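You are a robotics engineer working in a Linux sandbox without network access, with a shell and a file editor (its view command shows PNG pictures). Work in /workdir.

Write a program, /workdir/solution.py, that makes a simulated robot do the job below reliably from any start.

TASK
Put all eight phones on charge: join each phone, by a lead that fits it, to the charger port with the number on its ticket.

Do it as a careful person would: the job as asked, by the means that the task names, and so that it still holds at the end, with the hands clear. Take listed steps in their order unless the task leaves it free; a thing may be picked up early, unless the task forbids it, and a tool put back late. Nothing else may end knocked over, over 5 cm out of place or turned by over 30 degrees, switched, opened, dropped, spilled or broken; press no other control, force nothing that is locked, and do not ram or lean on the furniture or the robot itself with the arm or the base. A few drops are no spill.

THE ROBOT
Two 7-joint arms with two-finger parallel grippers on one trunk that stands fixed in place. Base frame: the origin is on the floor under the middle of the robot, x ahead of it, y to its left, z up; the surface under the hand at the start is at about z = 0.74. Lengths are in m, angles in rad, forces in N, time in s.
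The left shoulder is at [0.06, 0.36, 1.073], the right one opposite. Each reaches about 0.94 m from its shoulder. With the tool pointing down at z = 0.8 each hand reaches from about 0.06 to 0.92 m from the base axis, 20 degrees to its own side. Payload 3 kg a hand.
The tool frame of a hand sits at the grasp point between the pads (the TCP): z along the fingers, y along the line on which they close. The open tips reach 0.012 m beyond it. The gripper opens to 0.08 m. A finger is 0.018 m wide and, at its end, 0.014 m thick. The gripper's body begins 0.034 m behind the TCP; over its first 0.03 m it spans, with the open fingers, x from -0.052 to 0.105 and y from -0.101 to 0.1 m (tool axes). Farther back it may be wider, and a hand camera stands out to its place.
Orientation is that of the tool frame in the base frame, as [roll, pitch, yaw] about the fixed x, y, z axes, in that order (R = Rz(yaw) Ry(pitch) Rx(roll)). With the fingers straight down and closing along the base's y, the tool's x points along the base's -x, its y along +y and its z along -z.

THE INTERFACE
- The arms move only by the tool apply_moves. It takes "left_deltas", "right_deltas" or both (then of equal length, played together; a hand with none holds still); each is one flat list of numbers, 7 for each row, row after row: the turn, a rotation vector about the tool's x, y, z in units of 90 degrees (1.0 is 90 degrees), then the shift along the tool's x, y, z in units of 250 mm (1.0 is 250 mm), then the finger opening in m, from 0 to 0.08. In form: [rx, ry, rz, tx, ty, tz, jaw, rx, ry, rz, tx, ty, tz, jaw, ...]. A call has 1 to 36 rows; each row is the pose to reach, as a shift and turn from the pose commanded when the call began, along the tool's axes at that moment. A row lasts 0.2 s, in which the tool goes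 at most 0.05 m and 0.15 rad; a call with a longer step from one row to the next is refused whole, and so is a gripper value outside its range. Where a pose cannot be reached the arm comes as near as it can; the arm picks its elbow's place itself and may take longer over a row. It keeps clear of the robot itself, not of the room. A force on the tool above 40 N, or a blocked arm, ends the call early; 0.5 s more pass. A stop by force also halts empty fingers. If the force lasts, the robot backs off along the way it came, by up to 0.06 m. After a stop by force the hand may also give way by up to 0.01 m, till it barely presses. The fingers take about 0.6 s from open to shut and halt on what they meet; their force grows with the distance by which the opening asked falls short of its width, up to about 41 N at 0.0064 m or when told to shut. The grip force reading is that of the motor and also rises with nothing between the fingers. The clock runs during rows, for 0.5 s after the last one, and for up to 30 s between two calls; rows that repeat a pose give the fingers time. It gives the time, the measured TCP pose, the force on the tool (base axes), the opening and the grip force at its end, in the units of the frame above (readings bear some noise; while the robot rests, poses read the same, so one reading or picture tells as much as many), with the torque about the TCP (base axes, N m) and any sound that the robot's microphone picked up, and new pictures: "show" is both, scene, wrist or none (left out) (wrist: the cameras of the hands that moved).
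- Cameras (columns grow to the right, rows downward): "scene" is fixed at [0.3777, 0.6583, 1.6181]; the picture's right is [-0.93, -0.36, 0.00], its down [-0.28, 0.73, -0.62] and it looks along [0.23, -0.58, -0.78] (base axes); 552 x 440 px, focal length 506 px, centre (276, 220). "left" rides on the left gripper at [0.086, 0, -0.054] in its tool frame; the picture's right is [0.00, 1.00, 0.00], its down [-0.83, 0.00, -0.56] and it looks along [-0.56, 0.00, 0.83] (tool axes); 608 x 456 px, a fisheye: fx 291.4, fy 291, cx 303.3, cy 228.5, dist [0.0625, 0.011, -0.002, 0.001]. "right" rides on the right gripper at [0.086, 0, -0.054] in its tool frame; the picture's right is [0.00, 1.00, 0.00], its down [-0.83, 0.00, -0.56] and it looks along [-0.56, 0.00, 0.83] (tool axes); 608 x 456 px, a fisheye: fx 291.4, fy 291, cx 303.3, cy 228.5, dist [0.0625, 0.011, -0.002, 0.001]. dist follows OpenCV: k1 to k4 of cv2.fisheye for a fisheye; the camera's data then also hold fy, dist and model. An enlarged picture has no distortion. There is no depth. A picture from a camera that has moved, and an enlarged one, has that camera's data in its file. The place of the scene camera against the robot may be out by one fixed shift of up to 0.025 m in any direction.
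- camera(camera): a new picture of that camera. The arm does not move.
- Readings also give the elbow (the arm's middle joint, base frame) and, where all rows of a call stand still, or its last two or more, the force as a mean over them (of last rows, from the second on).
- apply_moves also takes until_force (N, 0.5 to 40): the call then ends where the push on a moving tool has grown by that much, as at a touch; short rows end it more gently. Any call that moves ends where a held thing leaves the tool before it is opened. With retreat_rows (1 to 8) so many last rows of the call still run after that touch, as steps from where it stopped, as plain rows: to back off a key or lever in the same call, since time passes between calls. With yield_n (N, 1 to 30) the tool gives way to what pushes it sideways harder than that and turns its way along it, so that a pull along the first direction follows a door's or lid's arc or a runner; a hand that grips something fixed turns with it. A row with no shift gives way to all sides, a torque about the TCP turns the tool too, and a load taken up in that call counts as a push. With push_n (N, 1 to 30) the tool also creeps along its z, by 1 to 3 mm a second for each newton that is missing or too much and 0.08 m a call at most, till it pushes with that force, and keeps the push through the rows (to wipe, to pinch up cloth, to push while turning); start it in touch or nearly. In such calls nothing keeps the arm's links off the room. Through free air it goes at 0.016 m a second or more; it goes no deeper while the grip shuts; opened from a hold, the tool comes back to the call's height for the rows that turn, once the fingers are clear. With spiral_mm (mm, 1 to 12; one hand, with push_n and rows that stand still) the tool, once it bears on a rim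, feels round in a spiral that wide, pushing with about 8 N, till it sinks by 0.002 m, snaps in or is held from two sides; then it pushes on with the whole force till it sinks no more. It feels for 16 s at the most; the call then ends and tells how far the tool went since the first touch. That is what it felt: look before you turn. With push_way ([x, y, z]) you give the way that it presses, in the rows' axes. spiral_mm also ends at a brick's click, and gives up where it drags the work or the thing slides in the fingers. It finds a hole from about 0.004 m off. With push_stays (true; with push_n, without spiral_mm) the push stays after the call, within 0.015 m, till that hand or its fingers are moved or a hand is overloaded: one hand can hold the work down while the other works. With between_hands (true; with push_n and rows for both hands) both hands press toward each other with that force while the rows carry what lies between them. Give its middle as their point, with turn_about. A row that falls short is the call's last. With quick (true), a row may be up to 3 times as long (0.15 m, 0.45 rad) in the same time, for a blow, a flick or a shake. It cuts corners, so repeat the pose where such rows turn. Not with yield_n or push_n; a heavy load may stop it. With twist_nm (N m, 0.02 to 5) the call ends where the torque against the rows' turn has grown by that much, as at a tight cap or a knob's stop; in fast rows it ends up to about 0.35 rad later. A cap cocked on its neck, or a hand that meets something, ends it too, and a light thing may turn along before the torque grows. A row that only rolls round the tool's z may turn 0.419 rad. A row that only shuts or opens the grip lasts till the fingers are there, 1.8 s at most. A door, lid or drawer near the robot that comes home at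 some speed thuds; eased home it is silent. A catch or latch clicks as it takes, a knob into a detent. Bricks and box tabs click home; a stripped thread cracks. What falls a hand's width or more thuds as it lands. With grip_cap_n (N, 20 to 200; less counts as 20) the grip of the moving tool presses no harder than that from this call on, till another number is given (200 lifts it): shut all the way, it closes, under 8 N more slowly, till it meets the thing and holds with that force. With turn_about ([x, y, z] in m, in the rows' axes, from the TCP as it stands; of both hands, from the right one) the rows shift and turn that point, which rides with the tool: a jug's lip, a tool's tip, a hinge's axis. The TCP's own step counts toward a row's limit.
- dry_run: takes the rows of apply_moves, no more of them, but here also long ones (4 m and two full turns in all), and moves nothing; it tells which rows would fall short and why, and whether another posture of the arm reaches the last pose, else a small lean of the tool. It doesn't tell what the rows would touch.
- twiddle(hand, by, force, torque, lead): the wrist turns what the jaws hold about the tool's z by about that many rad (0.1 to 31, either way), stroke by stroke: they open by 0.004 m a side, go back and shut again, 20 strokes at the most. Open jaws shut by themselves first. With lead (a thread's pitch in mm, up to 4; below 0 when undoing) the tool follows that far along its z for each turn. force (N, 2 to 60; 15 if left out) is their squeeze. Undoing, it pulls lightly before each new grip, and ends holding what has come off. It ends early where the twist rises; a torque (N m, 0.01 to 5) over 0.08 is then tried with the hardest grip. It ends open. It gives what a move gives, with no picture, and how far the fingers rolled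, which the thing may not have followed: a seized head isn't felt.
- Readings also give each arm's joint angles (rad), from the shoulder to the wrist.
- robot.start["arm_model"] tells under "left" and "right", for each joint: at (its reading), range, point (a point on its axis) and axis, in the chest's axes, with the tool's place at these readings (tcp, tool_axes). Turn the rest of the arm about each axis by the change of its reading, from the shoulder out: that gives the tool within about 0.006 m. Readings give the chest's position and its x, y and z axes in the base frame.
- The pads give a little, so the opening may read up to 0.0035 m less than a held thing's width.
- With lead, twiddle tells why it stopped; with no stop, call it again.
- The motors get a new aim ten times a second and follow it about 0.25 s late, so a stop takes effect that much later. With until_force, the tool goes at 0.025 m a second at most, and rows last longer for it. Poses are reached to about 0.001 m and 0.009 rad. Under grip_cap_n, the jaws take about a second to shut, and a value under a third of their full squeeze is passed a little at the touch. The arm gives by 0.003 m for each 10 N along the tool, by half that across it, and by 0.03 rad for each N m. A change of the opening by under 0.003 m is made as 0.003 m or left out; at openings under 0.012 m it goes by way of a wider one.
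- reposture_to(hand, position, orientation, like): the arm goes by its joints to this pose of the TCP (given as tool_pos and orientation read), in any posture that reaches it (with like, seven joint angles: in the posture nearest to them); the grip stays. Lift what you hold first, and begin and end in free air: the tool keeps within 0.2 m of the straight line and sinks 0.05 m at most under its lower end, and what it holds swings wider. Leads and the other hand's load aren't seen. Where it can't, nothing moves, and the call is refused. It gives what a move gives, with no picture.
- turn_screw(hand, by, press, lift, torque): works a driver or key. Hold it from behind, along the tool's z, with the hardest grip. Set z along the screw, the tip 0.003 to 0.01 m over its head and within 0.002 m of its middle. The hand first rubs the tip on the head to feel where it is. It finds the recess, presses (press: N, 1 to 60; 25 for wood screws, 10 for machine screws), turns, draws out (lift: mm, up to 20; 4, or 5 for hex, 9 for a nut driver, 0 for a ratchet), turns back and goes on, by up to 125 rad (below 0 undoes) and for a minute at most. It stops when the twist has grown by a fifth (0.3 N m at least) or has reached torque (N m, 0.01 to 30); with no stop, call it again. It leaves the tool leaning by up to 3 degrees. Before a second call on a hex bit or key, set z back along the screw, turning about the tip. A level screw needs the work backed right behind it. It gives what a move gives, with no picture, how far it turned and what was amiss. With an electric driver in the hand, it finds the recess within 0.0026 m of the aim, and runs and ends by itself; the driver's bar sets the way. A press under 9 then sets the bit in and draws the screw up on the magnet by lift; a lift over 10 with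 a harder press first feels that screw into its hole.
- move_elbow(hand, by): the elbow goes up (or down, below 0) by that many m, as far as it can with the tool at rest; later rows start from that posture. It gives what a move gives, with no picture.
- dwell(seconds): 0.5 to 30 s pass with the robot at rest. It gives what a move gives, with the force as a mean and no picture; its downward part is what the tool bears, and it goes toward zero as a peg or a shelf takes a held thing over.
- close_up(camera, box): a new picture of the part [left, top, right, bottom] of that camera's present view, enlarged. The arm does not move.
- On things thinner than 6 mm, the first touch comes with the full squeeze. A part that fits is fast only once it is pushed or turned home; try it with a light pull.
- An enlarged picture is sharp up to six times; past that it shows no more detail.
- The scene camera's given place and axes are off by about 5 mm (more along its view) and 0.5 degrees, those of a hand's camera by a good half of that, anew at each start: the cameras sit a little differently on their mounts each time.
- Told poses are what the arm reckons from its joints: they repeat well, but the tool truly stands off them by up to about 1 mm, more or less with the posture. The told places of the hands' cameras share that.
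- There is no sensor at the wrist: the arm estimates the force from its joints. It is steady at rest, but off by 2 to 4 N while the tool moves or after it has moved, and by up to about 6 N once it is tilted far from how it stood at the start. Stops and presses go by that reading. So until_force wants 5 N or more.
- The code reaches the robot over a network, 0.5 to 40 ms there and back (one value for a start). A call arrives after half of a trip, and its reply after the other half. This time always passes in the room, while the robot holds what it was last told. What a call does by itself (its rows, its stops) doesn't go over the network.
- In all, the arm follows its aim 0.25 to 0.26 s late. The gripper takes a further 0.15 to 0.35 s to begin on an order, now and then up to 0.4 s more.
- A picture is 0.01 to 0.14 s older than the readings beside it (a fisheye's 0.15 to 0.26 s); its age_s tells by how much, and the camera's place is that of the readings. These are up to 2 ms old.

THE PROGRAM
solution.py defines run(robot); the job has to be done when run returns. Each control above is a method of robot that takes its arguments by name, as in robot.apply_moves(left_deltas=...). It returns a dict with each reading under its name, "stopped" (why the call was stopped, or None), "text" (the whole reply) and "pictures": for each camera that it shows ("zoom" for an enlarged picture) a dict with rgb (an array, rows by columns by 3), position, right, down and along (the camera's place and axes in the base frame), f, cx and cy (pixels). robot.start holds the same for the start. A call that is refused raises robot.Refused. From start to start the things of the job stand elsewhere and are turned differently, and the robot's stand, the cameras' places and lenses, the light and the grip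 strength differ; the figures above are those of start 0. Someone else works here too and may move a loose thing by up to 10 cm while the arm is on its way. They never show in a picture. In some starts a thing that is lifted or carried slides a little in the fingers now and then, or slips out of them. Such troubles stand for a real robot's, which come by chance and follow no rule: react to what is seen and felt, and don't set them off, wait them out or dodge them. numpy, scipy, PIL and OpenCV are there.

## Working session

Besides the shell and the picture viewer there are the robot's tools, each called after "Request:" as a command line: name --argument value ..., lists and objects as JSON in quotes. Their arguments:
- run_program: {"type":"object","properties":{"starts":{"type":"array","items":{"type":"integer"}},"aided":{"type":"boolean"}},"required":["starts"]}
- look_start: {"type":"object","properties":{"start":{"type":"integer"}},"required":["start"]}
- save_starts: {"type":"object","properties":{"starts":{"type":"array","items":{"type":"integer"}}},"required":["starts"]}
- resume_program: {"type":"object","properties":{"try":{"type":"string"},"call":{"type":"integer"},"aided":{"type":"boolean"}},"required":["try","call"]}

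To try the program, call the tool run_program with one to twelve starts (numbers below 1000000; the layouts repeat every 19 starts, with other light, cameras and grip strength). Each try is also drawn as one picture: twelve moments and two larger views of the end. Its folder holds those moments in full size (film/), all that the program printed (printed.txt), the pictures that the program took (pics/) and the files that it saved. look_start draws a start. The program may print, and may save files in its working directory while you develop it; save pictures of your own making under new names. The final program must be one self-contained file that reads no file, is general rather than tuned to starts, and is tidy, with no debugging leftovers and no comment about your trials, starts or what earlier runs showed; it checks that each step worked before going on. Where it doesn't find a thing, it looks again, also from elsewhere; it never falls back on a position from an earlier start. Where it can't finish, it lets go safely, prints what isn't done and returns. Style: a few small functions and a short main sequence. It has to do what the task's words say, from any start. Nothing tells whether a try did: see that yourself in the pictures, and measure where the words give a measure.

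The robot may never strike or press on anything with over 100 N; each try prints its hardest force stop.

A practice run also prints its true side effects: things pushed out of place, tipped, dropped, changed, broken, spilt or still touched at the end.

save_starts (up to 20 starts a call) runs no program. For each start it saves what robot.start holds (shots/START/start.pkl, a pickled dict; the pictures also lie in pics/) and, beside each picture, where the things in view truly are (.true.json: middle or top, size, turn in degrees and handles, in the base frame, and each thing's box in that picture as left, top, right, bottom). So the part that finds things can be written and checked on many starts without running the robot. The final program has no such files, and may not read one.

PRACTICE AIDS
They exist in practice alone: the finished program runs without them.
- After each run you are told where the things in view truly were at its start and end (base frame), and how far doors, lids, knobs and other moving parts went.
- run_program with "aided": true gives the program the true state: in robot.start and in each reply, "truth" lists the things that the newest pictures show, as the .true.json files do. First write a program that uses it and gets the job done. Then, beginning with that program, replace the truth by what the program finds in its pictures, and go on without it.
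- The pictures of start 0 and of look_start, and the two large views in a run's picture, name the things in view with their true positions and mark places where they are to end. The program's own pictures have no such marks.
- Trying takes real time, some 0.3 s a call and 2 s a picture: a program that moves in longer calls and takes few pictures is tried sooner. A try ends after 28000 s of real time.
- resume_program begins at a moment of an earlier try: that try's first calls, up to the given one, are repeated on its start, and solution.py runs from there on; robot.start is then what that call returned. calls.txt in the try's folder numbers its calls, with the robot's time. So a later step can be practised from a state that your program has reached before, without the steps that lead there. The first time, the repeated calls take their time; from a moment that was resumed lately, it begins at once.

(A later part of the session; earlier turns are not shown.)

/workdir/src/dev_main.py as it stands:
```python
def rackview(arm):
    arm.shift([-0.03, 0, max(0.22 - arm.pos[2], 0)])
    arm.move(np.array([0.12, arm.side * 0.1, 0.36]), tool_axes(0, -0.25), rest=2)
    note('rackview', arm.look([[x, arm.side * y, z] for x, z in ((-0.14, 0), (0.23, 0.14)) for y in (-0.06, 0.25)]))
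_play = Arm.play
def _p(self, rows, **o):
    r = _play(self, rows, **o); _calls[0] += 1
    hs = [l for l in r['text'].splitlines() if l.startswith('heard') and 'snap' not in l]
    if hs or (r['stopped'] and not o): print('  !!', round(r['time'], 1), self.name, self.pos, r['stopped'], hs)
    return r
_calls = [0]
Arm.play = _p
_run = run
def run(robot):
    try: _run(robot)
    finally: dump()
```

```bash
cd /workdir && wc -l src/*.py && cat mk.sh && cat src/a_core.py
```

```text
  175 src/a_core.py
  183 src/b_rack.py
  115 src/c_plugs.py
  125 src/d_leads.py
   34 src/dev_log.py
   16 src/dev_main.py
  109 src/e_plan.py
   49 src/explore_base.py
  131 src/f_hands.py
   89 src/g_job.py
   69 src/x_exp1.py
   16 src/x_exp2.py
   29 src/x_exp3.py
   14 src/x_exp4.py
   55 src/x_help.py
   36 src/x_survey.py
 1245 total
cd /workdir; cat src/[a-h]_*.py src/dev_log.py src/dev_main.py $1 > solution.py; python -c "import solution"
"""Put eight phones on charge: join each one to the charger port that its ticket names."""
from collections import namedtuple
from itertools import combinations, product

import numpy as np
import cv2
from scipy import ndimage
from scipy.optimize import least_squares, linear_sum_assignment, minimize
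from scipy.spatial import cKDTree
from scipy.spatial.transform import Rotation

UP = np.array([0.0, 0.0, 1.0])
TABLE_Z = 0.74
FINGER_TIP = 0.012      # how far the fingers reach beyond the TCP


class Failed(Exception):
    """A step did not work."""


# ---------------------------------------------------------------- geometry

def turn(yaw=0.0, pitch=0.0, roll=0.0):
    """Axes of a thing that heads along yaw, with its nose raised by pitch."""
    return Rotation.from_euler('xyz', [roll, -pitch, yaw]).as_matrix()


def tool_axes(yaw=0.0, pitch=0.0, roll=0.0):
    """Fingers down, camera looking along yaw; pitch leans the finger tips that way."""
    return turn(yaw, pitch, roll) @ np.diag([-1.0, 1.0, -1.0])


def wrap(angle):
    return (angle + np.pi) % (2 * np.pi) - np.pi


def plane(origin, down, across, rows, cols):
    """A grid of points in space: origin + rows * down + cols * across."""
    return (np.asarray(origin) + np.multiply.outer(rows, down)[:, None]
            + np.multiply.outer(cols, across)[None])


def span(half, step):
    n = round(half / step)
    return np.arange(-n, n + 1) * step


def peak(score):
    """Row and column of the highest score, to a fraction of a cell."""
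    index = np.unravel_index(np.argmax(score), score.shape)
    place = np.array(index, float)
    for axis, i in enumerate(index):
        if 0 < i < score.shape[axis] - 1:
            a, b, c = np.moveaxis(score, axis, -1)[index[:axis] + index[axis + 1:]][i - 1:i + 2]
            place[axis] += 0.5 * (a - c) / min(a - 2 * b + c, -1e-9)
    return place


# ---------------------------------------------------------------- cameras and arms

class View:
    """An enlarged (pinhole) picture of a hand's camera, with the mount's error taken out."""

    def __init__(self, picture, arm):
        self.rgb = np.ascontiguousarray(picture['rgb'])
        self.f = float(picture['f'])
        self.centre = np.array([picture['cx'], picture['cy']]) - 0.5
        self.told_pos, self.told_axes = arm.camera_pose(picture)
        self.correct(arm.mount_error)

    def correct(self, mount_error):
        self.pos = self.told_pos + self.told_axes @ mount_error[:3]
        self.axes = self.told_axes @ Rotation.from_rotvec(mount_error[3:]).as_matrix()

    def project(self, points):
        local = (points - self.pos) @ self.axes
        return local[..., :2] / np.maximum(local[..., 2:], 1e-6) * self.f + self.centre

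    def inset(self, points):
        """How many pixels inside the picture's border points show."""
        pixels = self.project(points)
        return np.minimum(pixels, np.array(self.rgb.shape[1::-1]) - 1 - pixels).min(axis=-1)

    def sees(self, points, margin=0):
        return self.inset(points) >= margin

    def sample(self, grid):
        """The colours seen at a grid of points in space."""
        pixels = self.project(grid).astype(np.float32)
        return cv2.remap(self.rgb, pixels[..., 0], pixels[..., 1], cv2.INTER_LINEAR,
                         borderMode=cv2.BORDER_REPLICATE).astype(np.float32)


class Arm:
    """One arm with its gripper and camera. Poses are in the frame set by use_frame, at first the base frame."""

    def __init__(self, robot, name):
        self.robot, self.name, self.side = robot, name, 1 if name == 'left' else -1
        self.reply, self.lens = robot.start, robot.start['pictures'][name]
        self.jaw = 0.08
        self.use_frame(np.zeros(3), np.eye(3))
        pos, axes = self.camera_pose(self.lens)
        self.mount_pos, self.mount_axes = self.axes.T @ (pos - self.pos), self.axes.T @ axes
        self.mount_error = np.zeros(6)

    def use_frame(self, origin, axes):
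        self.origin, self.frame = origin, axes
        self.read(self.reply)

    def camera_pose(self, picture):
        axes = Rotation.from_matrix(np.array([picture['right'], picture['down'], picture['along']], float).T)
        return (picture['position'] - self.origin) @ self.frame, self.frame.T @ axes.as_matrix()

    def read(self, reply):
        self.reply = reply
        self.pos = (reply[self.name + '_tool_pos'] - self.origin) @ self.frame
        self.axes = self.frame.T @ Rotation.from_euler('xyz', reply[self.name + '_orientation']).as_matrix()
        self.force = reply[self.name + '_force'] @ self.frame
        self.width = reply[self.name + '_width']
        return reply

    def play(self, rows, **options):
        """Run rows of (turn, shift), given in the frame's axes from the present pose."""
        flat = [[*(self.axes.T @ spin / (np.pi / 2)), *(self.axes.T @ shift / 0.25), self.jaw] for spin, shift in rows]
        return self.read(self.robot.apply_moves(**{self.name + '_deltas': np.ravel(flat).tolist()}, **options))

    def shift(self, by, spin=np.zeros(3), step=0.04, rest=0, **options):
        """Go straight by a shift and a turn, at most step m a row; rest rows stand still at the end."""
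        by = np.asarray(by, float)
        count = int(max(np.linalg.norm(by) / step, np.linalg.norm(spin) / 0.13)) + 1
        parts = (count + rest - 1) // 36 + 1
        for part in range(parts):
            n = -(-count // parts)
            shares = [(i + 1) / n / parts for i in range(n)] + [1 / parts] * (rest if part == parts - 1 else 0)
            reply = self.play([(spin * s, by * s) for s in shares[:36]], **options)
            if reply['stopped']:
                break
        return reply

    def move(self, pos, axes=None, **options):
        spin = np.zeros(3) if axes is None else Rotation.from_matrix(axes @ self.axes.T).as_rotvec()
        return self.shift(pos - self.pos, spin, **options)

    def go(self, pos, axes=None, **options):
        """Move through free air, and fail unless the hand gets there."""
        reply = self.move(np.asarray(pos, float), axes, **options)
        turned = 0 if axes is None else Rotation.from_matrix(axes @ self.axes.T).magnitude()
        if reply['stopped'] or np.linalg.norm(self.pos - pos) > 0.01 or turned > 0.1:
            raise Failed(f'the {self.name} hand did not get to {np.round(pos, 3)}: {reply["stopped"] or "out of reach"}')

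    def heard(self, sound):
        return any(line.startswith('heard') and sound in line for line in self.reply['text'].splitlines())

    def grip(self, opening):
        self.jaw = float(opening)
        return self.shift(np.zeros(3), rest=3)

    def pixels(self, points):
        """Where points lie in the hand camera's present fisheye view."""
        local = (points - self.pos - self.axes @ self.mount_pos) @ (self.axes @ self.mount_axes)
        radius = np.maximum(np.hypot(local[:, 0], local[:, 1]), 1e-9)
        angle = np.arctan2(radius, local[:, 2])
        bent = angle * np.polyval([*self.lens['dist'][::-1], 1.0], angle ** 2)
        return local[:, :2] * (bent / radius)[:, None] * self.lens['f'] + [self.lens['cx'], self.lens['cy']]

    def look(self, points, margin=0.0):
        """An enlarged picture that takes in these points, with a margin in m round them."""
        corners = margin * np.vstack([np.eye(3), -np.eye(3)])
        pixels = self.pixels((np.reshape(points, (-1, 1, 3)) + corners).reshape(-1, 3))
        size = np.array(self.lens['rgb'].shape[1::-1])
        low = np.clip(pixels.min(0), 0, size - 40)
        high = np.clip(pixels.max(0), low + 40, size)
        reply = self.robot.close_up(camera=self.name, box=[*low.tolist(), *high.tolist()])
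        return View(reply['pictures']['zoom'], self)
```

```bash
cd /workdir && cat src/b_rack.py
```

```text
# ---------------------------------------------------------------- the rack

# Rack frame: origin on the table under the middle of the lower row of phone ports, x into the ports.
SLOTS = np.array([[x, y, z] for x, z in ((0.0, 0.024), (0.1, 0.074)) for y in (0.132, 0.044, -0.044, -0.132)])
TICKET_AT = np.array([0.0365, 0.0, 0.0115])     # from a slot's floor under the port
PORT_HEIGHTS = {'C': 0.0053, 'round': 0.0077}   # over a slot's floor
PORT_SIZES = {'C': (0.0099, 0.0037), 'round': (0.0069, 0.0069), 'A': (0.0127, 0.0052)}
CHARGER_PORTS = np.array([[0.222, 0.112 - 0.032 * i, 0.136] for i in range(8)])
DIGITS = """
..###..  .#####.  .#####.  ...###.  .#####.  ..####.  #######  .#####.
#####..  ###.###  ###.###  ...###.  ###....  .##.###  ....###  ###.###
#..##..  ##...##  .#...##  ..####.  ##.....  ##.....  ....##.  ##...##
...##..  ....###  ....##.  .##.##.  ######.  ##.##..  ....##.  .##.##.
...##..  ...###.  ..####.  .#..##.  ###.###  #######  ...##..  .#####.
...##..  ..###..  .....##  ##..##.  .....##  ##...##  ..##...  ##...##
...##..  .##....  ##...##  #######  .....##  ##...##  ..##...  ##...##
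..###..  #######  ###.###  ....##.  ###.###  .##.###  ..##...  ###.###
#######  #######  .#####.  ....##.  .#####.  ..####.  .###...  .#####.
"""


def ticket_colour(rgb):
    """High on the pale yellow of a ticket."""
    pale = np.minimum(rgb[..., 0], rgb[..., 1])
    return pale * np.clip((pale - rgb[..., 2]) / (0.12 * pale + 1) + 0.3, 0.2, 1) * np.clip(rgb[..., 2] / (0.5 * pale + 1), 0, 1)


def find_rack(view):
    """The rack's origin and yaw, roughly, from the two rows of tickets; None if they don't show."""
    step = 0.003
    xs, ys = np.arange(0.2, 0.95, step), np.arange(-0.55, 0.55, step)
    tickets = SLOTS + TICKET_AT
    maps = {}
    for z in set(tickets[:, 2]):
        grid = plane([0, 0, TABLE_Z + z], [1, 0, 0], [0, 1, 0], xs, ys)
        colour = ticket_colour(view.sample(grid)) * view.sees(grid)
        maps[z] = np.sqrt(np.maximum(cv2.blur(colour, (13, 13)) - cv2.blur(colour, (21, 21)), 0))
    best = (0, None, None)
    for yaw in span(0.3, 0.03):
        total = sum(ndimage.shift(maps[z], -(turn(yaw) @ [x, y, 0])[:2] / step, order=0) for x, y, z in tickets)
        if total.max() > best[0]:
            row, col = peak(total)
            best = (total.max(), np.array([xs[0] + row * step, ys[0] + col * step, TABLE_Z]), yaw)
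    return best


def ticket_corners(view, middle):
    """The corners of the ticket near middle, on the level of middle; None if it isn't plainly seen."""
    step = 0.0005
    grid = plane(middle, [1, 0, 0], [0, 1, 0], span(0.04, step), span(0.04, step))
    colour = ticket_colour(view.sample(grid))
    paper = colour > 0.6 * np.percentile(colour[50:110, 50:110], 80)
    labels, _ = ndimage.label(ndimage.binary_opening(ndimage.binary_fill_holes(paper), iterations=5))
    if not labels[80, 80]:
        return None
    box = cv2.boxPoints(cv2.minAreaRect(np.argwhere(labels == labels[80, 80]).astype(np.float32)))
    lines, offsets = [], span(4, 0.25)
    for a, b in zip(box, np.roll(box, -1, 0)):
        out = np.array([b[1] - a[1], a[0] - b[0]]) / np.linalg.norm(b - a)
        out *= np.sign(out @ (a - box.mean(0)))
        strip = plane(a, b - a, out, np.linspace(0.1, 0.9, 30), offsets)
        drop = -np.gradient(ndimage.map_coordinates(colour, strip.transpose(2, 0, 1), order=1), axis=1)
        drop = np.maximum(drop - 0.4 * drop.max(1, keepdims=True), 0) + 1e-9
        edge = strip[:, len(offsets) // 2] + np.outer(drop @ offsets / drop.sum(1), out)
        dx, dy, x, y = cv2.fitLine(edge.astype(np.float32), cv2.DIST_HUBER, 0.3, 0.01, 0.01).ravel()
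        lines.append([-dy, dx, dy * x - dx * y])
    crossings = np.cross(lines, np.roll(lines, -1, 0))
    local = (crossings[:, :2] / crossings[:, 2:] - 80) * step
    local = local[np.argsort(np.arctan2(*(local - local.mean(0)).T[::-1]))]
    corners = middle + np.c_[local, np.zeros(4)]
    sides = np.linalg.norm(local - np.roll(local, 1, 0), axis=1)
    return corners if np.all(abs(sides - 0.0415) < 0.004) and view.sees(corners, 3).all() else None


def fit_mounts(sightings):
    """Both cameras' mount errors and the tickets' corners, from (hand, view, ticket, corners) sightings."""
    hand, ticket = (np.array([s[i] for s in sightings]) for i in (0, 2))
    pos, axes = np.array([s[1].told_pos for s in sightings]), np.array([s[1].told_axes for s in sightings])
    rays = np.array([(s[3] - s[1].pos) @ s[1].axes for s in sightings])
    rays /= np.linalg.norm(rays, axis=2, keepdims=True)

    def misses(x):
        errors, corners = x[:12].reshape(2, 6), x[12:].reshape(8, 4, 3)
        local = (corners[ticket] - pos[:, None]) @ axes - errors[hand, None, :3]
        local = local @ Rotation.from_rotvec(errors[:, 3:]).as_matrix()[hand]
        return np.r_[np.cross(rays, local).ravel(), 0.03 * x[:12]]

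    guess = [np.median([s[3] for s in sightings if s[2] == i], axis=0) for i in range(8)]
    fit = least_squares(misses, np.r_[np.zeros(12), np.ravel(guess)], loss='soft_l1', f_scale=0.0002, x_scale=0.001)
    return fit.x[:12].reshape(2, 6), fit.x[12:].reshape(8, 4, 3)


def glyph(ink):
    """The largest mark in a picture, cut out and scaled for comparing."""
    labels, _ = ndimage.label(ink)
    rows, cols = np.nonzero(labels == np.argmax(np.bincount(labels[labels > 0])))
    mark = np.float32(ink[rows.min():rows.max() + 1, cols.min():cols.max() + 1])
    mark = cv2.GaussianBlur(cv2.resize(mark, (16, 24), interpolation=cv2.INTER_AREA), (0, 0), 1.0)
    return ((mark - mark.mean()) / np.linalg.norm(mark - mark.mean())).ravel()


def ticket_glyph(view, corners):
    up, left = (corners[1] + corners[2]) / 2 - corners.mean(0), (corners[2] + corners[3]) / 2 - corners.mean(0)
    grey = view.sample(plane(corners.mean(0), -up, -left, np.linspace(-0.55, 0.92, 74), span(0.7, 0.02))).mean(-1)
    return glyph(grey < np.mean(np.percentile(grey, [5, 90])))


def read_tickets(glyphs):
    """The numbers 1 to 8, shared out among the tickets' glyphs by their likeness."""
    drawn = np.array([[c == '#' for c in row] for row in DIGITS.split()]).reshape(9, 8, 7)
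    digits = [glyph(np.kron(drawn[:, n], np.ones((4, 4))) > 0) for n in range(8)]
    return linear_sum_assignment(np.array(glyphs) @ np.array(digits).T, maximize=True)[1] + 1


def find_port(view, guess, name):
    """The middle of a port of this kind on the upright face through guess, and how plainly it shows."""
    step, (width, height) = 0.0001, PORT_SIZES[name]
    face = np.log(view.sample(plane(guess, UP, [0, 1, 0], span(0.014, step), span(0.014, step))).min(-1) + 15)
    y, z = np.meshgrid(span(0.009, step), span(0.009, step))
    beside, above = abs(y) - width / 2, abs(z) - height / 2
    outside = np.hypot(y, z) - width / 2 if name == 'round' else np.maximum(beside, above)
    edge = outside * np.exp(-0.5 * (outside / 0.0003) ** 2)
    score = 1
    for side in ((beside > above) & (y > 0), (beside > above) & (y < 0), (beside <= above) & (z > 0), (beside <= above) & (z < 0)):
        bright, dark = np.maximum(edge * side, 0), np.maximum(-edge * side, 0)
        kernel = np.float32(bright / bright.sum() - dark / dark.sum())
        score = score * np.maximum(cv2.matchTemplate(face, kernel, cv2.TM_CCORR), 0) ** 0.25
    row, col = (peak(score) - 50) * step
    return guess + [0, col, row], score.max()


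def park(arm):
    """Take the hand up and out to its own side."""
    place = ([0.42, arm.side * 0.45, 1.1] - arm.origin) @ arm.frame
    if arm.pos[2] < place[2] - 0.12:
        arm.shift((place[2] - 0.1 - arm.pos[2]) * UP)
    arm.move(place, arm.frame.T @ tool_axes())


def locate_rack(arms):
    """Find the rack from above and make it the arms' frame."""
    left, right = arms
    park(right)
    for x, y, z in ((0.48, 0.0, 1.12), (0.42, 0.08, 1.2), (0.54, -0.05, 1.2)):
        left.move(np.array([x, y, z]), tool_axes(0, -0.15), rest=1)
        score, origin, yaw = find_rack(left.look([[0.33, 0.32, 0.78], [0.33, -0.38, 0.78], [0.8, 0.32, 0.8], [0.8, -0.38, 0.8]]))
        if score > 30:
            for arm in arms:
                arm.use_frame(origin, turn(yaw))
            return
    raise Failed('the rack of phones was not found')


def sight_tickets(arm):
    """Look at the tickets from several sides; gives (hand, view, ticket, corners) for each one plainly seen."""
    sightings = []
    for x, y, z, yaw, pitch, roll in ((0.08, 0.04, 0.24, 0, 0, 0), (0.06, 0.04, 0.22, -1.1, 0, 0), (0.06, 0.04, 0.22, 0, 0, 0.35),
                                      (0.06, 0, 0.22, 1, 0, 0), (0.03, 0.1, 0.17, 0, 0.2, 0), (0.06, 0.1, 0.2, 0, -0.25, -0.3)):
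        arm.move(np.array([x, arm.side * y, z]), tool_axes(arm.side * yaw, pitch, arm.side * roll), rest=2)
        view = arm.look(SLOTS + TICKET_AT, 0.03)
        for ticket, middle in enumerate(SLOTS + TICKET_AT):
            corners = ticket_corners(view, middle)
            if corners is not None:
                sightings.append((int(arm.side < 0), view, ticket, corners))
    park(arm)
    return sightings


def calibrate(arms):
    """Set both cameras and the rack's frame right by the tickets, and read the tickets' numbers."""
    sightings = sight_tickets(arms[0]) + sight_tickets(arms[1])
    if len({ticket for _, _, ticket, _ in sightings}) < 8:
        raise Failed('not all eight tickets were seen')
    errors, corners = fit_mounts(sightings)
    middles = corners.mean(1)
    skew = np.polyfit(middles[:, 1], (middles - SLOTS)[:, 0], 1)[0]
    offset = (middles - (SLOTS + TICKET_AT) @ turn(-skew).T).mean(0) * [1, 1, 0]
    for arm, error in zip(arms, errors):
        arm.mount_error = error
        arm.use_frame(arm.origin + arm.frame @ offset, arm.frame @ turn(-skew))
    return read_tickets([np.mean([ticket_glyph(view, seen) for _, view, i, seen in sightings if i == ticket], axis=0)
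                         for ticket in range(8)])
```

```bash
cd /workdir && cat src/c_plugs.py src/d_leads.py
```

```text
# ---------------------------------------------------------------- plugs on the table

Kind = namedtuple('Kind', 'name shade width height tip tip_width tip_height')
WHITE, BLACK, METAL = range(3)
KINDS = [Kind('A', WHITE, 0.016, 0.008, 0.009, 0.012, 0.0045), Kind('C', WHITE, 0.012, 0.007, 0.0066, 0.0083, 0.0025),
         Kind('A', BLACK, 0.016, 0.008, 0.009, 0.012, 0.0045), Kind('round', BLACK, 0.01, 0.01, 0.009, 0.0055, 0.0055)]
BODY, RELIEF = 0.012, 0.009     # half the length of a plug's body; the length of the sleeve behind it


class Plug:
    """A plug with the middle of its body at pos, pointing along heading."""

    def __init__(self, kind, x, y, heading):
        self.kind, self.heading, self.axes = kind, wrap(heading), turn(heading)
        self.pos = np.array([x, y, kind.height / 2])
        self.tail = self.pos - (BODY + RELIEF) * self.axes[:, 0]

    def parts(self):
        """The shade and the corners of its cable's start, its sleeve, tip and body."""
        k = self.kind
        boxes = [(k.shade, -BODY - RELIEF - 0.008, -BODY, 0.003, 0.002), (k.shade, -BODY - RELIEF, -BODY, 0.005, 0.003),
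                 (METAL, BODY, BODY + k.tip, k.tip_width, k.tip_height),
                 (k.shade, -BODY, BODY, k.width, k.height * (0.45 if k.name == 'round' else 0.8))]
        return [(shade, self.pos + np.array(list(product((a, b), (-w / 2, w / 2), (-h / 2, h / 2)))) @ self.axes.T)
                for shade, a, b, w, h in boxes]


def ramp(value, low, high):
    return np.clip((value - low) / (high - low), 0, 1)


class Map:
    """Pictures from one place laid out on the table's level, and what is white, black or metal there."""
    LEVEL = 0.003

    def __init__(self, views, low, high, step):
        self.eye, self.low, self.step = views[0].pos, np.array(low), step
        self.grid = plane([0, 0, self.LEVEL], [1, 0, 0], [0, 1, 0], *(np.arange(a, b, step) for a, b in zip(low, high)))
        weights = [np.float32(ramp(view.inset(self.grid), 0, 40))[..., None] for view in views]
        self.rgb = sum(view.sample(self.grid) * w for view, w in zip(views, weights)) / (sum(weights) + 1e-6)
        smooth = cv2.GaussianBlur(self.rgb, (0, 0), 0.5) + 8
        top = (sum(weights)[..., 0] > 0) & on_table(self.grid)
        ratio = smooth / np.median(smooth[top], axis=0)
        tint = np.log(ratio[..., 2] / ratio[..., 0])
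        wood = np.float32(top & (abs(tint) < 0.05))
        local = [cv2.blur(a, (round(0.08 / step),) * 2) + 0.01 for a in (wood * ratio[..., 1], wood)]
        self.light = light = ratio[..., 1] * local[1] / local[0]
        self.covered = np.maximum(ramp(tint - np.clip(0.22 * light, 0.14, 0.31), -0.08, 0.08), 1 - ramp(light, 0.4, 0.55))
        shades = [ramp(light, 1.0, 1.5), 1 - ramp(light, 0.75, 1.0), ramp(light, 0.65, 0.9) * (1 - 0.3 * ramp(light, 1.45, 1.8))]
        self.odds = np.float32(np.where(top, 2 * np.array(shades) * self.covered - 1, -0.3))

    def cells(self, points):
        """Where points in space show in the map, as row and column."""
        rays = points - self.eye
        return (self.eye[:2] + rays[..., :2] * (self.LEVEL - self.eye[2]) / rays[..., 2:] - self.low) / self.step

    def at(self, layer, places):
        """A layer's values at places on the table."""
        cells = np.clip(np.int32((places[..., :2] - self.low) / self.step + 0.5), 0, np.array(layer.shape) - 1)
        return layer[cells[..., 0], cells[..., 1]]

    def fit(self, plug):
        """How well the map bears out this plug, in square cm."""
        parts = [(shade, self.cells(corners)) for shade, corners in plug.parts()]
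        points = np.vstack([cells for _, cells in parts])
        low, high = np.int32(points.min(0)) - 1, np.int32(points.max(0)) + 3
        if np.any(low < 0) or np.any(high > self.light.shape):
            return -9.0
        fine = np.full((high - low) * 4, 3, np.uint8)
        for shade, cells in parts:
            cv2.fillConvexPoly(fine, cv2.convexHull(np.int32(((cells - low) * 4 + 1.5)[:, ::-1] * 16)), shade, shift=4)
        return sum(weight * np.sum(cv2.resize(np.float32(fine == shade), None, fx=0.25, fy=0.25, interpolation=cv2.INTER_AREA)
                                   * self.odds[shade, low[0]:high[0], low[1]:high[1]])
                   for shade, weight in ((plug.kind.shade, 1), (METAL, 2))) * (self.step * 100) ** 2

    def refine(self, plug):
        """The plug of this kind that fits the map best near the given one."""
        start, unit = np.array([*plug.pos[:2], plug.heading]), np.array([0.0015, 0.0015, 0.1])
        best = minimize(lambda x: -self.fit(Plug(plug.kind, *(start + x * unit))), np.zeros(3), method='Nelder-Mead',
                        options={'initial_simplex': np.vstack([np.zeros(3), np.eye(3)]), 'xatol': 0.04, 'fatol': 1})
        plug = Plug(plug.kind, *(start + best.x * unit))
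        plug.score = -best.fun
        return plug

    def plugs(self):
        """All plugs that show in the map."""
        shrink = round(0.0015 / self.step)
        step = shrink * self.step
        odds = [cv2.blur(layer, (shrink, shrink))[::shrink, ::shrink] for layer in self.odds]
        window = plane([0, 0], [1, 0], [0, 1], span(0.024, step), span(0.024, step))
        headings, found = np.arange(36) * np.pi / 18, []
        for kinds in (KINDS[:2], KINDS[2:]):
            small, scores = kinds[1], []
            for heading in headings:
                along, across = np.moveaxis(window @ turn(heading)[:2, :2], -1, 0)
                masks = [(abs(along) < BODY) & (abs(across) < small.width / 2),
                         (abs(along - BODY - 0.004) < 0.003) & (abs(across) < small.tip_width / 2)]
                scores.append(sum(cv2.filter2D(odds[shade], -1, np.float32(mask / mask.sum()))
                                  for shade, mask in zip((small.shade, METAL), masks)))
            best, which = np.max(scores, axis=0), np.argmax(scores, axis=0)
            for row, col in np.argwhere((best > 0.3) & (best == ndimage.maximum_filter(best, 7))):
                x, y = self.low + np.array([row, col]) * step
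                found += [self.refine(Plug(kind, x, y, headings[which[row, col]] + flip)) for kind in kinds for flip in (0, np.pi)]
        kept = []
        for plug in sorted(found, key=lambda p: -p.score):
            if plug.score > 2 and all(np.any(abs((plug.pos - other.pos) @ other.axes) > [0.022, 0.007, 1]) for other in kept):
                kept.append(plug)
        return kept


def on_table(points, margin=0.0):
    """Whether points lie over the table's free top."""
    x, y = points[..., 0], abs(points[..., 1])
    return (x > -0.116 + margin) & (x < 0.293 - margin) & (y < 0.485 - margin) & ((y > 0.19 + margin) | (x < -0.006 - margin))

# ---------------------------------------------------------------- leads on the table

LEAD_LENGTH, STRIDE = 0.434, 0.005
Lead = namedtuple('Lead', 'plugs path')     # the path runs from the A plug's tail to the other's, or on to the rack
Front = namedtuple('Front', 'places headings costs parents')


class Tracer:
    """Follows the cables of one shade through a map."""
    BENDS = np.array([0, 0.06, -0.06, 0.14, -0.14, 0.25, -0.25, 0.4, -0.4, 0.6, -0.6, 0.85, -0.85])

    def __init__(self, scene, shade):
        self.scene = scene
        sigma = 0.0012 / scene.step
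        bright = np.log(scene.light) * (1 if shade == WHITE else -1)
        self.layers = [ndimage.gaussian_filter(bright, sigma, order) * sigma ** sum(order)
                       for order in ((1, 0), (0, 1), (2, 0), (1, 1), (0, 2))]
        self.layers.append(np.where(on_table(scene.grid), ramp(scene.odds[shade], -0.8, 0.4), 0.85))

    def likeness(self, places, headings):
        """From 0 to 1: how much a cable seems to run through these places along these headings."""
        x, y, xx, xy, yy, shade = (self.scene.at(layer, places) for layer in self.layers)
        u, v = -np.sin(headings), np.cos(headings)
        across, along = xx * u * u + 2 * xy * u * v + yy * v * v, xx * v * v - 2 * xy * u * v + yy * u * u
        ridge = ramp(-across - 0.7 * abs(x * u + y * v) - 0.5 * abs(along), 0, 0.15) ** 0.5
        return np.maximum(ridge, 0.4 * (shade > 0.9)) * shade

    def follow(self, plug):
        """The likeliest courses of the cable that leaves a plug, stride by stride, the cheapest first."""
        fronts = [Front(plug.tail[None, :2], np.array([plug.heading + np.pi]), np.zeros(1), [0])]
        while len(fronts) * STRIDE < 0.8 * LEAD_LENGTH:
            last = fronts[-1]
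            parents = np.repeat(np.arange(len(last.costs)), len(self.BENDS))
            headings = (last.headings[:, None] + self.BENDS).ravel()
            strides = STRIDE * np.c_[np.cos(headings), np.sin(headings)]
            places = last.places[parents] + strides
            seen = (self.likeness(places, headings) + self.likeness(places - strides / 2, headings)) / 2
            costs = (last.costs[:, None] + 2.5 * self.BENDS ** 2).ravel() + 1 - seen
            order = np.argsort(costs)[:4000]
            cells = np.round(np.c_[places[order] / 0.0015, headings[order] / 0.2]) @ [1e6, 1e3, 1]
            keep = order[np.sort(np.unique(cells, return_index=True)[1])[:500]]
            fronts.append(Front(places[keep], headings[keep], costs[keep], parents[keep]))
        return fronts


def course(fronts, count, index):
    path = []
    for front in fronts[count::-1]:
        path.append(front.places[index])
        index = front.parents[index]
    return np.array(path[::-1])


def join(first, second):
    """The cost and path of the best whole cable made of a course from each end; a stretch may be out of sight."""
    whole, best = round(LEAD_LENGTH / STRIDE), (99, 0, 0, 0, 0)
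    for i, missing in product(range(10, len(first), 2), (-2, -1, 0, 1, 2, 3, 6, 12, 20, 30)):
        j = whole - i - missing
        if not 0 < j < len(second):
            continue
        a, b = (Front(*(part[:40] for part in front)) for front in (first[i], second[j]))
        gap = (b.places[None] - a.places[:, None]) @ [1, 1j] * np.exp(-1j * a.headings)[:, None]
        if missing > 3:
            fault = missing + 3 + ramp(abs(gap) - missing * STRIDE, -0.005, 0.1) * 200
        else:
            fault = ((gap.imag / 0.002) ** 2 + (gap.real / 0.004) ** 2 + 2.5 * wrap(b.headings - a.headings[:, None] - np.pi) ** 2
                     + np.log1p(((gap.real - missing * STRIDE) / 0.005) ** 2) * 2)
        total = a.costs[:, None] + b.costs + fault
        best = min(best, (total.min(), i, j, *np.unravel_index(total.argmin(), total.shape)))
    cost, i, j, m, n = best
    return cost, np.vstack([course(first, i, m), course(second, j, n)[::-1]])


def reach_rack(fronts):
    """The cost and path of the best course that runs on to the rack."""
    totals = [front.costs + 99 * (abs(front.places[:, 1]) > 0.18) - 0.05 * count for count, front in enumerate(fronts)]
    count = int(np.argmin([total.min() for total in totals]))
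    return totals[count].min(), course(fronts, count, totals[count].argmin())


def find_leads(scene, plugs, plugged=None):
    """Pair the plugs up by their cables. plugged is the shade of a lead whose phone end is already in."""
    leads = []
    for shade in (WHITE, BLACK):
        tracer = Tracer(scene, shade)
        fronts = {plug: tracer.follow(plug) for plug in plugs if plug.kind.shade == shade}
        starts = [plug for plug in fronts if plug.kind.name == 'A']
        goals = [plug for plug in fronts if plug.kind.name != 'A'] + [None] * (plugged == shade)
        if starts and goals:
            cables = [[join(fronts[a], fronts[b]) if b else reach_rack(fronts[a]) for b in goals] for a in starts]
            apart = [[min(np.linalg.norm(a.pos - b.pos) / 0.05 + abs(wrap(a.heading - b.heading)), 4) if b else 0 for b in goals] for a in starts]
            costs = np.array([[cost for cost, _ in row] for row in cables]) + apart
            scene.costs = getattr(scene, 'costs', []) + [costs]
            leads += [Lead((starts[i], goals[j]), cables[i][j][1]) for i, j in zip(*linear_sum_assignment(costs)) if costs[i, j] < 80]
    return leads


def spine(lead, step=0.0005):
    """Closely spaced points along a lead, through the bodies of its plugs."""
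    first, last = ([(plug.pos + 0.009 * plug.axes[:, 0])[:2]] if plug else [] for plug in lead.plugs)
    path = np.vstack([*first, lead.path, *last])
    reach = np.r_[0, np.cumsum(np.linalg.norm(np.diff(path, axis=0), axis=1))]
    return np.column_stack([np.interp(np.arange(0, reach[-1], step), reach, part) for part in path.T])


def burdens(scene, leads):
    """How often each lead passes under another: the lower cable's sheen is broken at a crossing."""
    spines, breaks = [spine(lead) for lead in leads], []
    for lead, points in zip(leads, spines):
        ahead = np.gradient(ndimage.gaussian_filter1d(points, 4, axis=0, mode='nearest'), axis=0)
        aside = ahead[:, ::-1] * [1, -1] / np.linalg.norm(ahead, axis=1, keepdims=True)
        sheen = np.log([scene.at(scene.light, points + aside * by) for by in span(0.0005, 0.0005)])
        sheen = sheen.max(0) if lead.plugs[0].kind.shade == WHITE else -sheen.min(0)
        breaks.append(ndimage.grey_closing(sheen, 60) - sheen)
    under = np.zeros(len(leads))
    for i, j in combinations(range(len(leads)), 2):
        gaps, nearest = cKDTree(spines[j]).query(spines[i])
        for (zone,) in ndimage.find_objects(ndimage.label(gaps < 0.004)[0]):
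            if gaps[zone].min() < 0.001:
                middle, half = zone.start + gaps[zone].argmin(), (zone.stop - zone.start) // 2 + 4
                mine, other = (breaks[k][max(at - half, 0):at + half + 1].max() for k, at in ((i, middle), (j, nearest[middle])))
                share = ramp(np.log((mine + 0.01) / (other + 0.01)), -0.5, 0.5)
                under[[i, j]] += share, 1 - share
    return under
```

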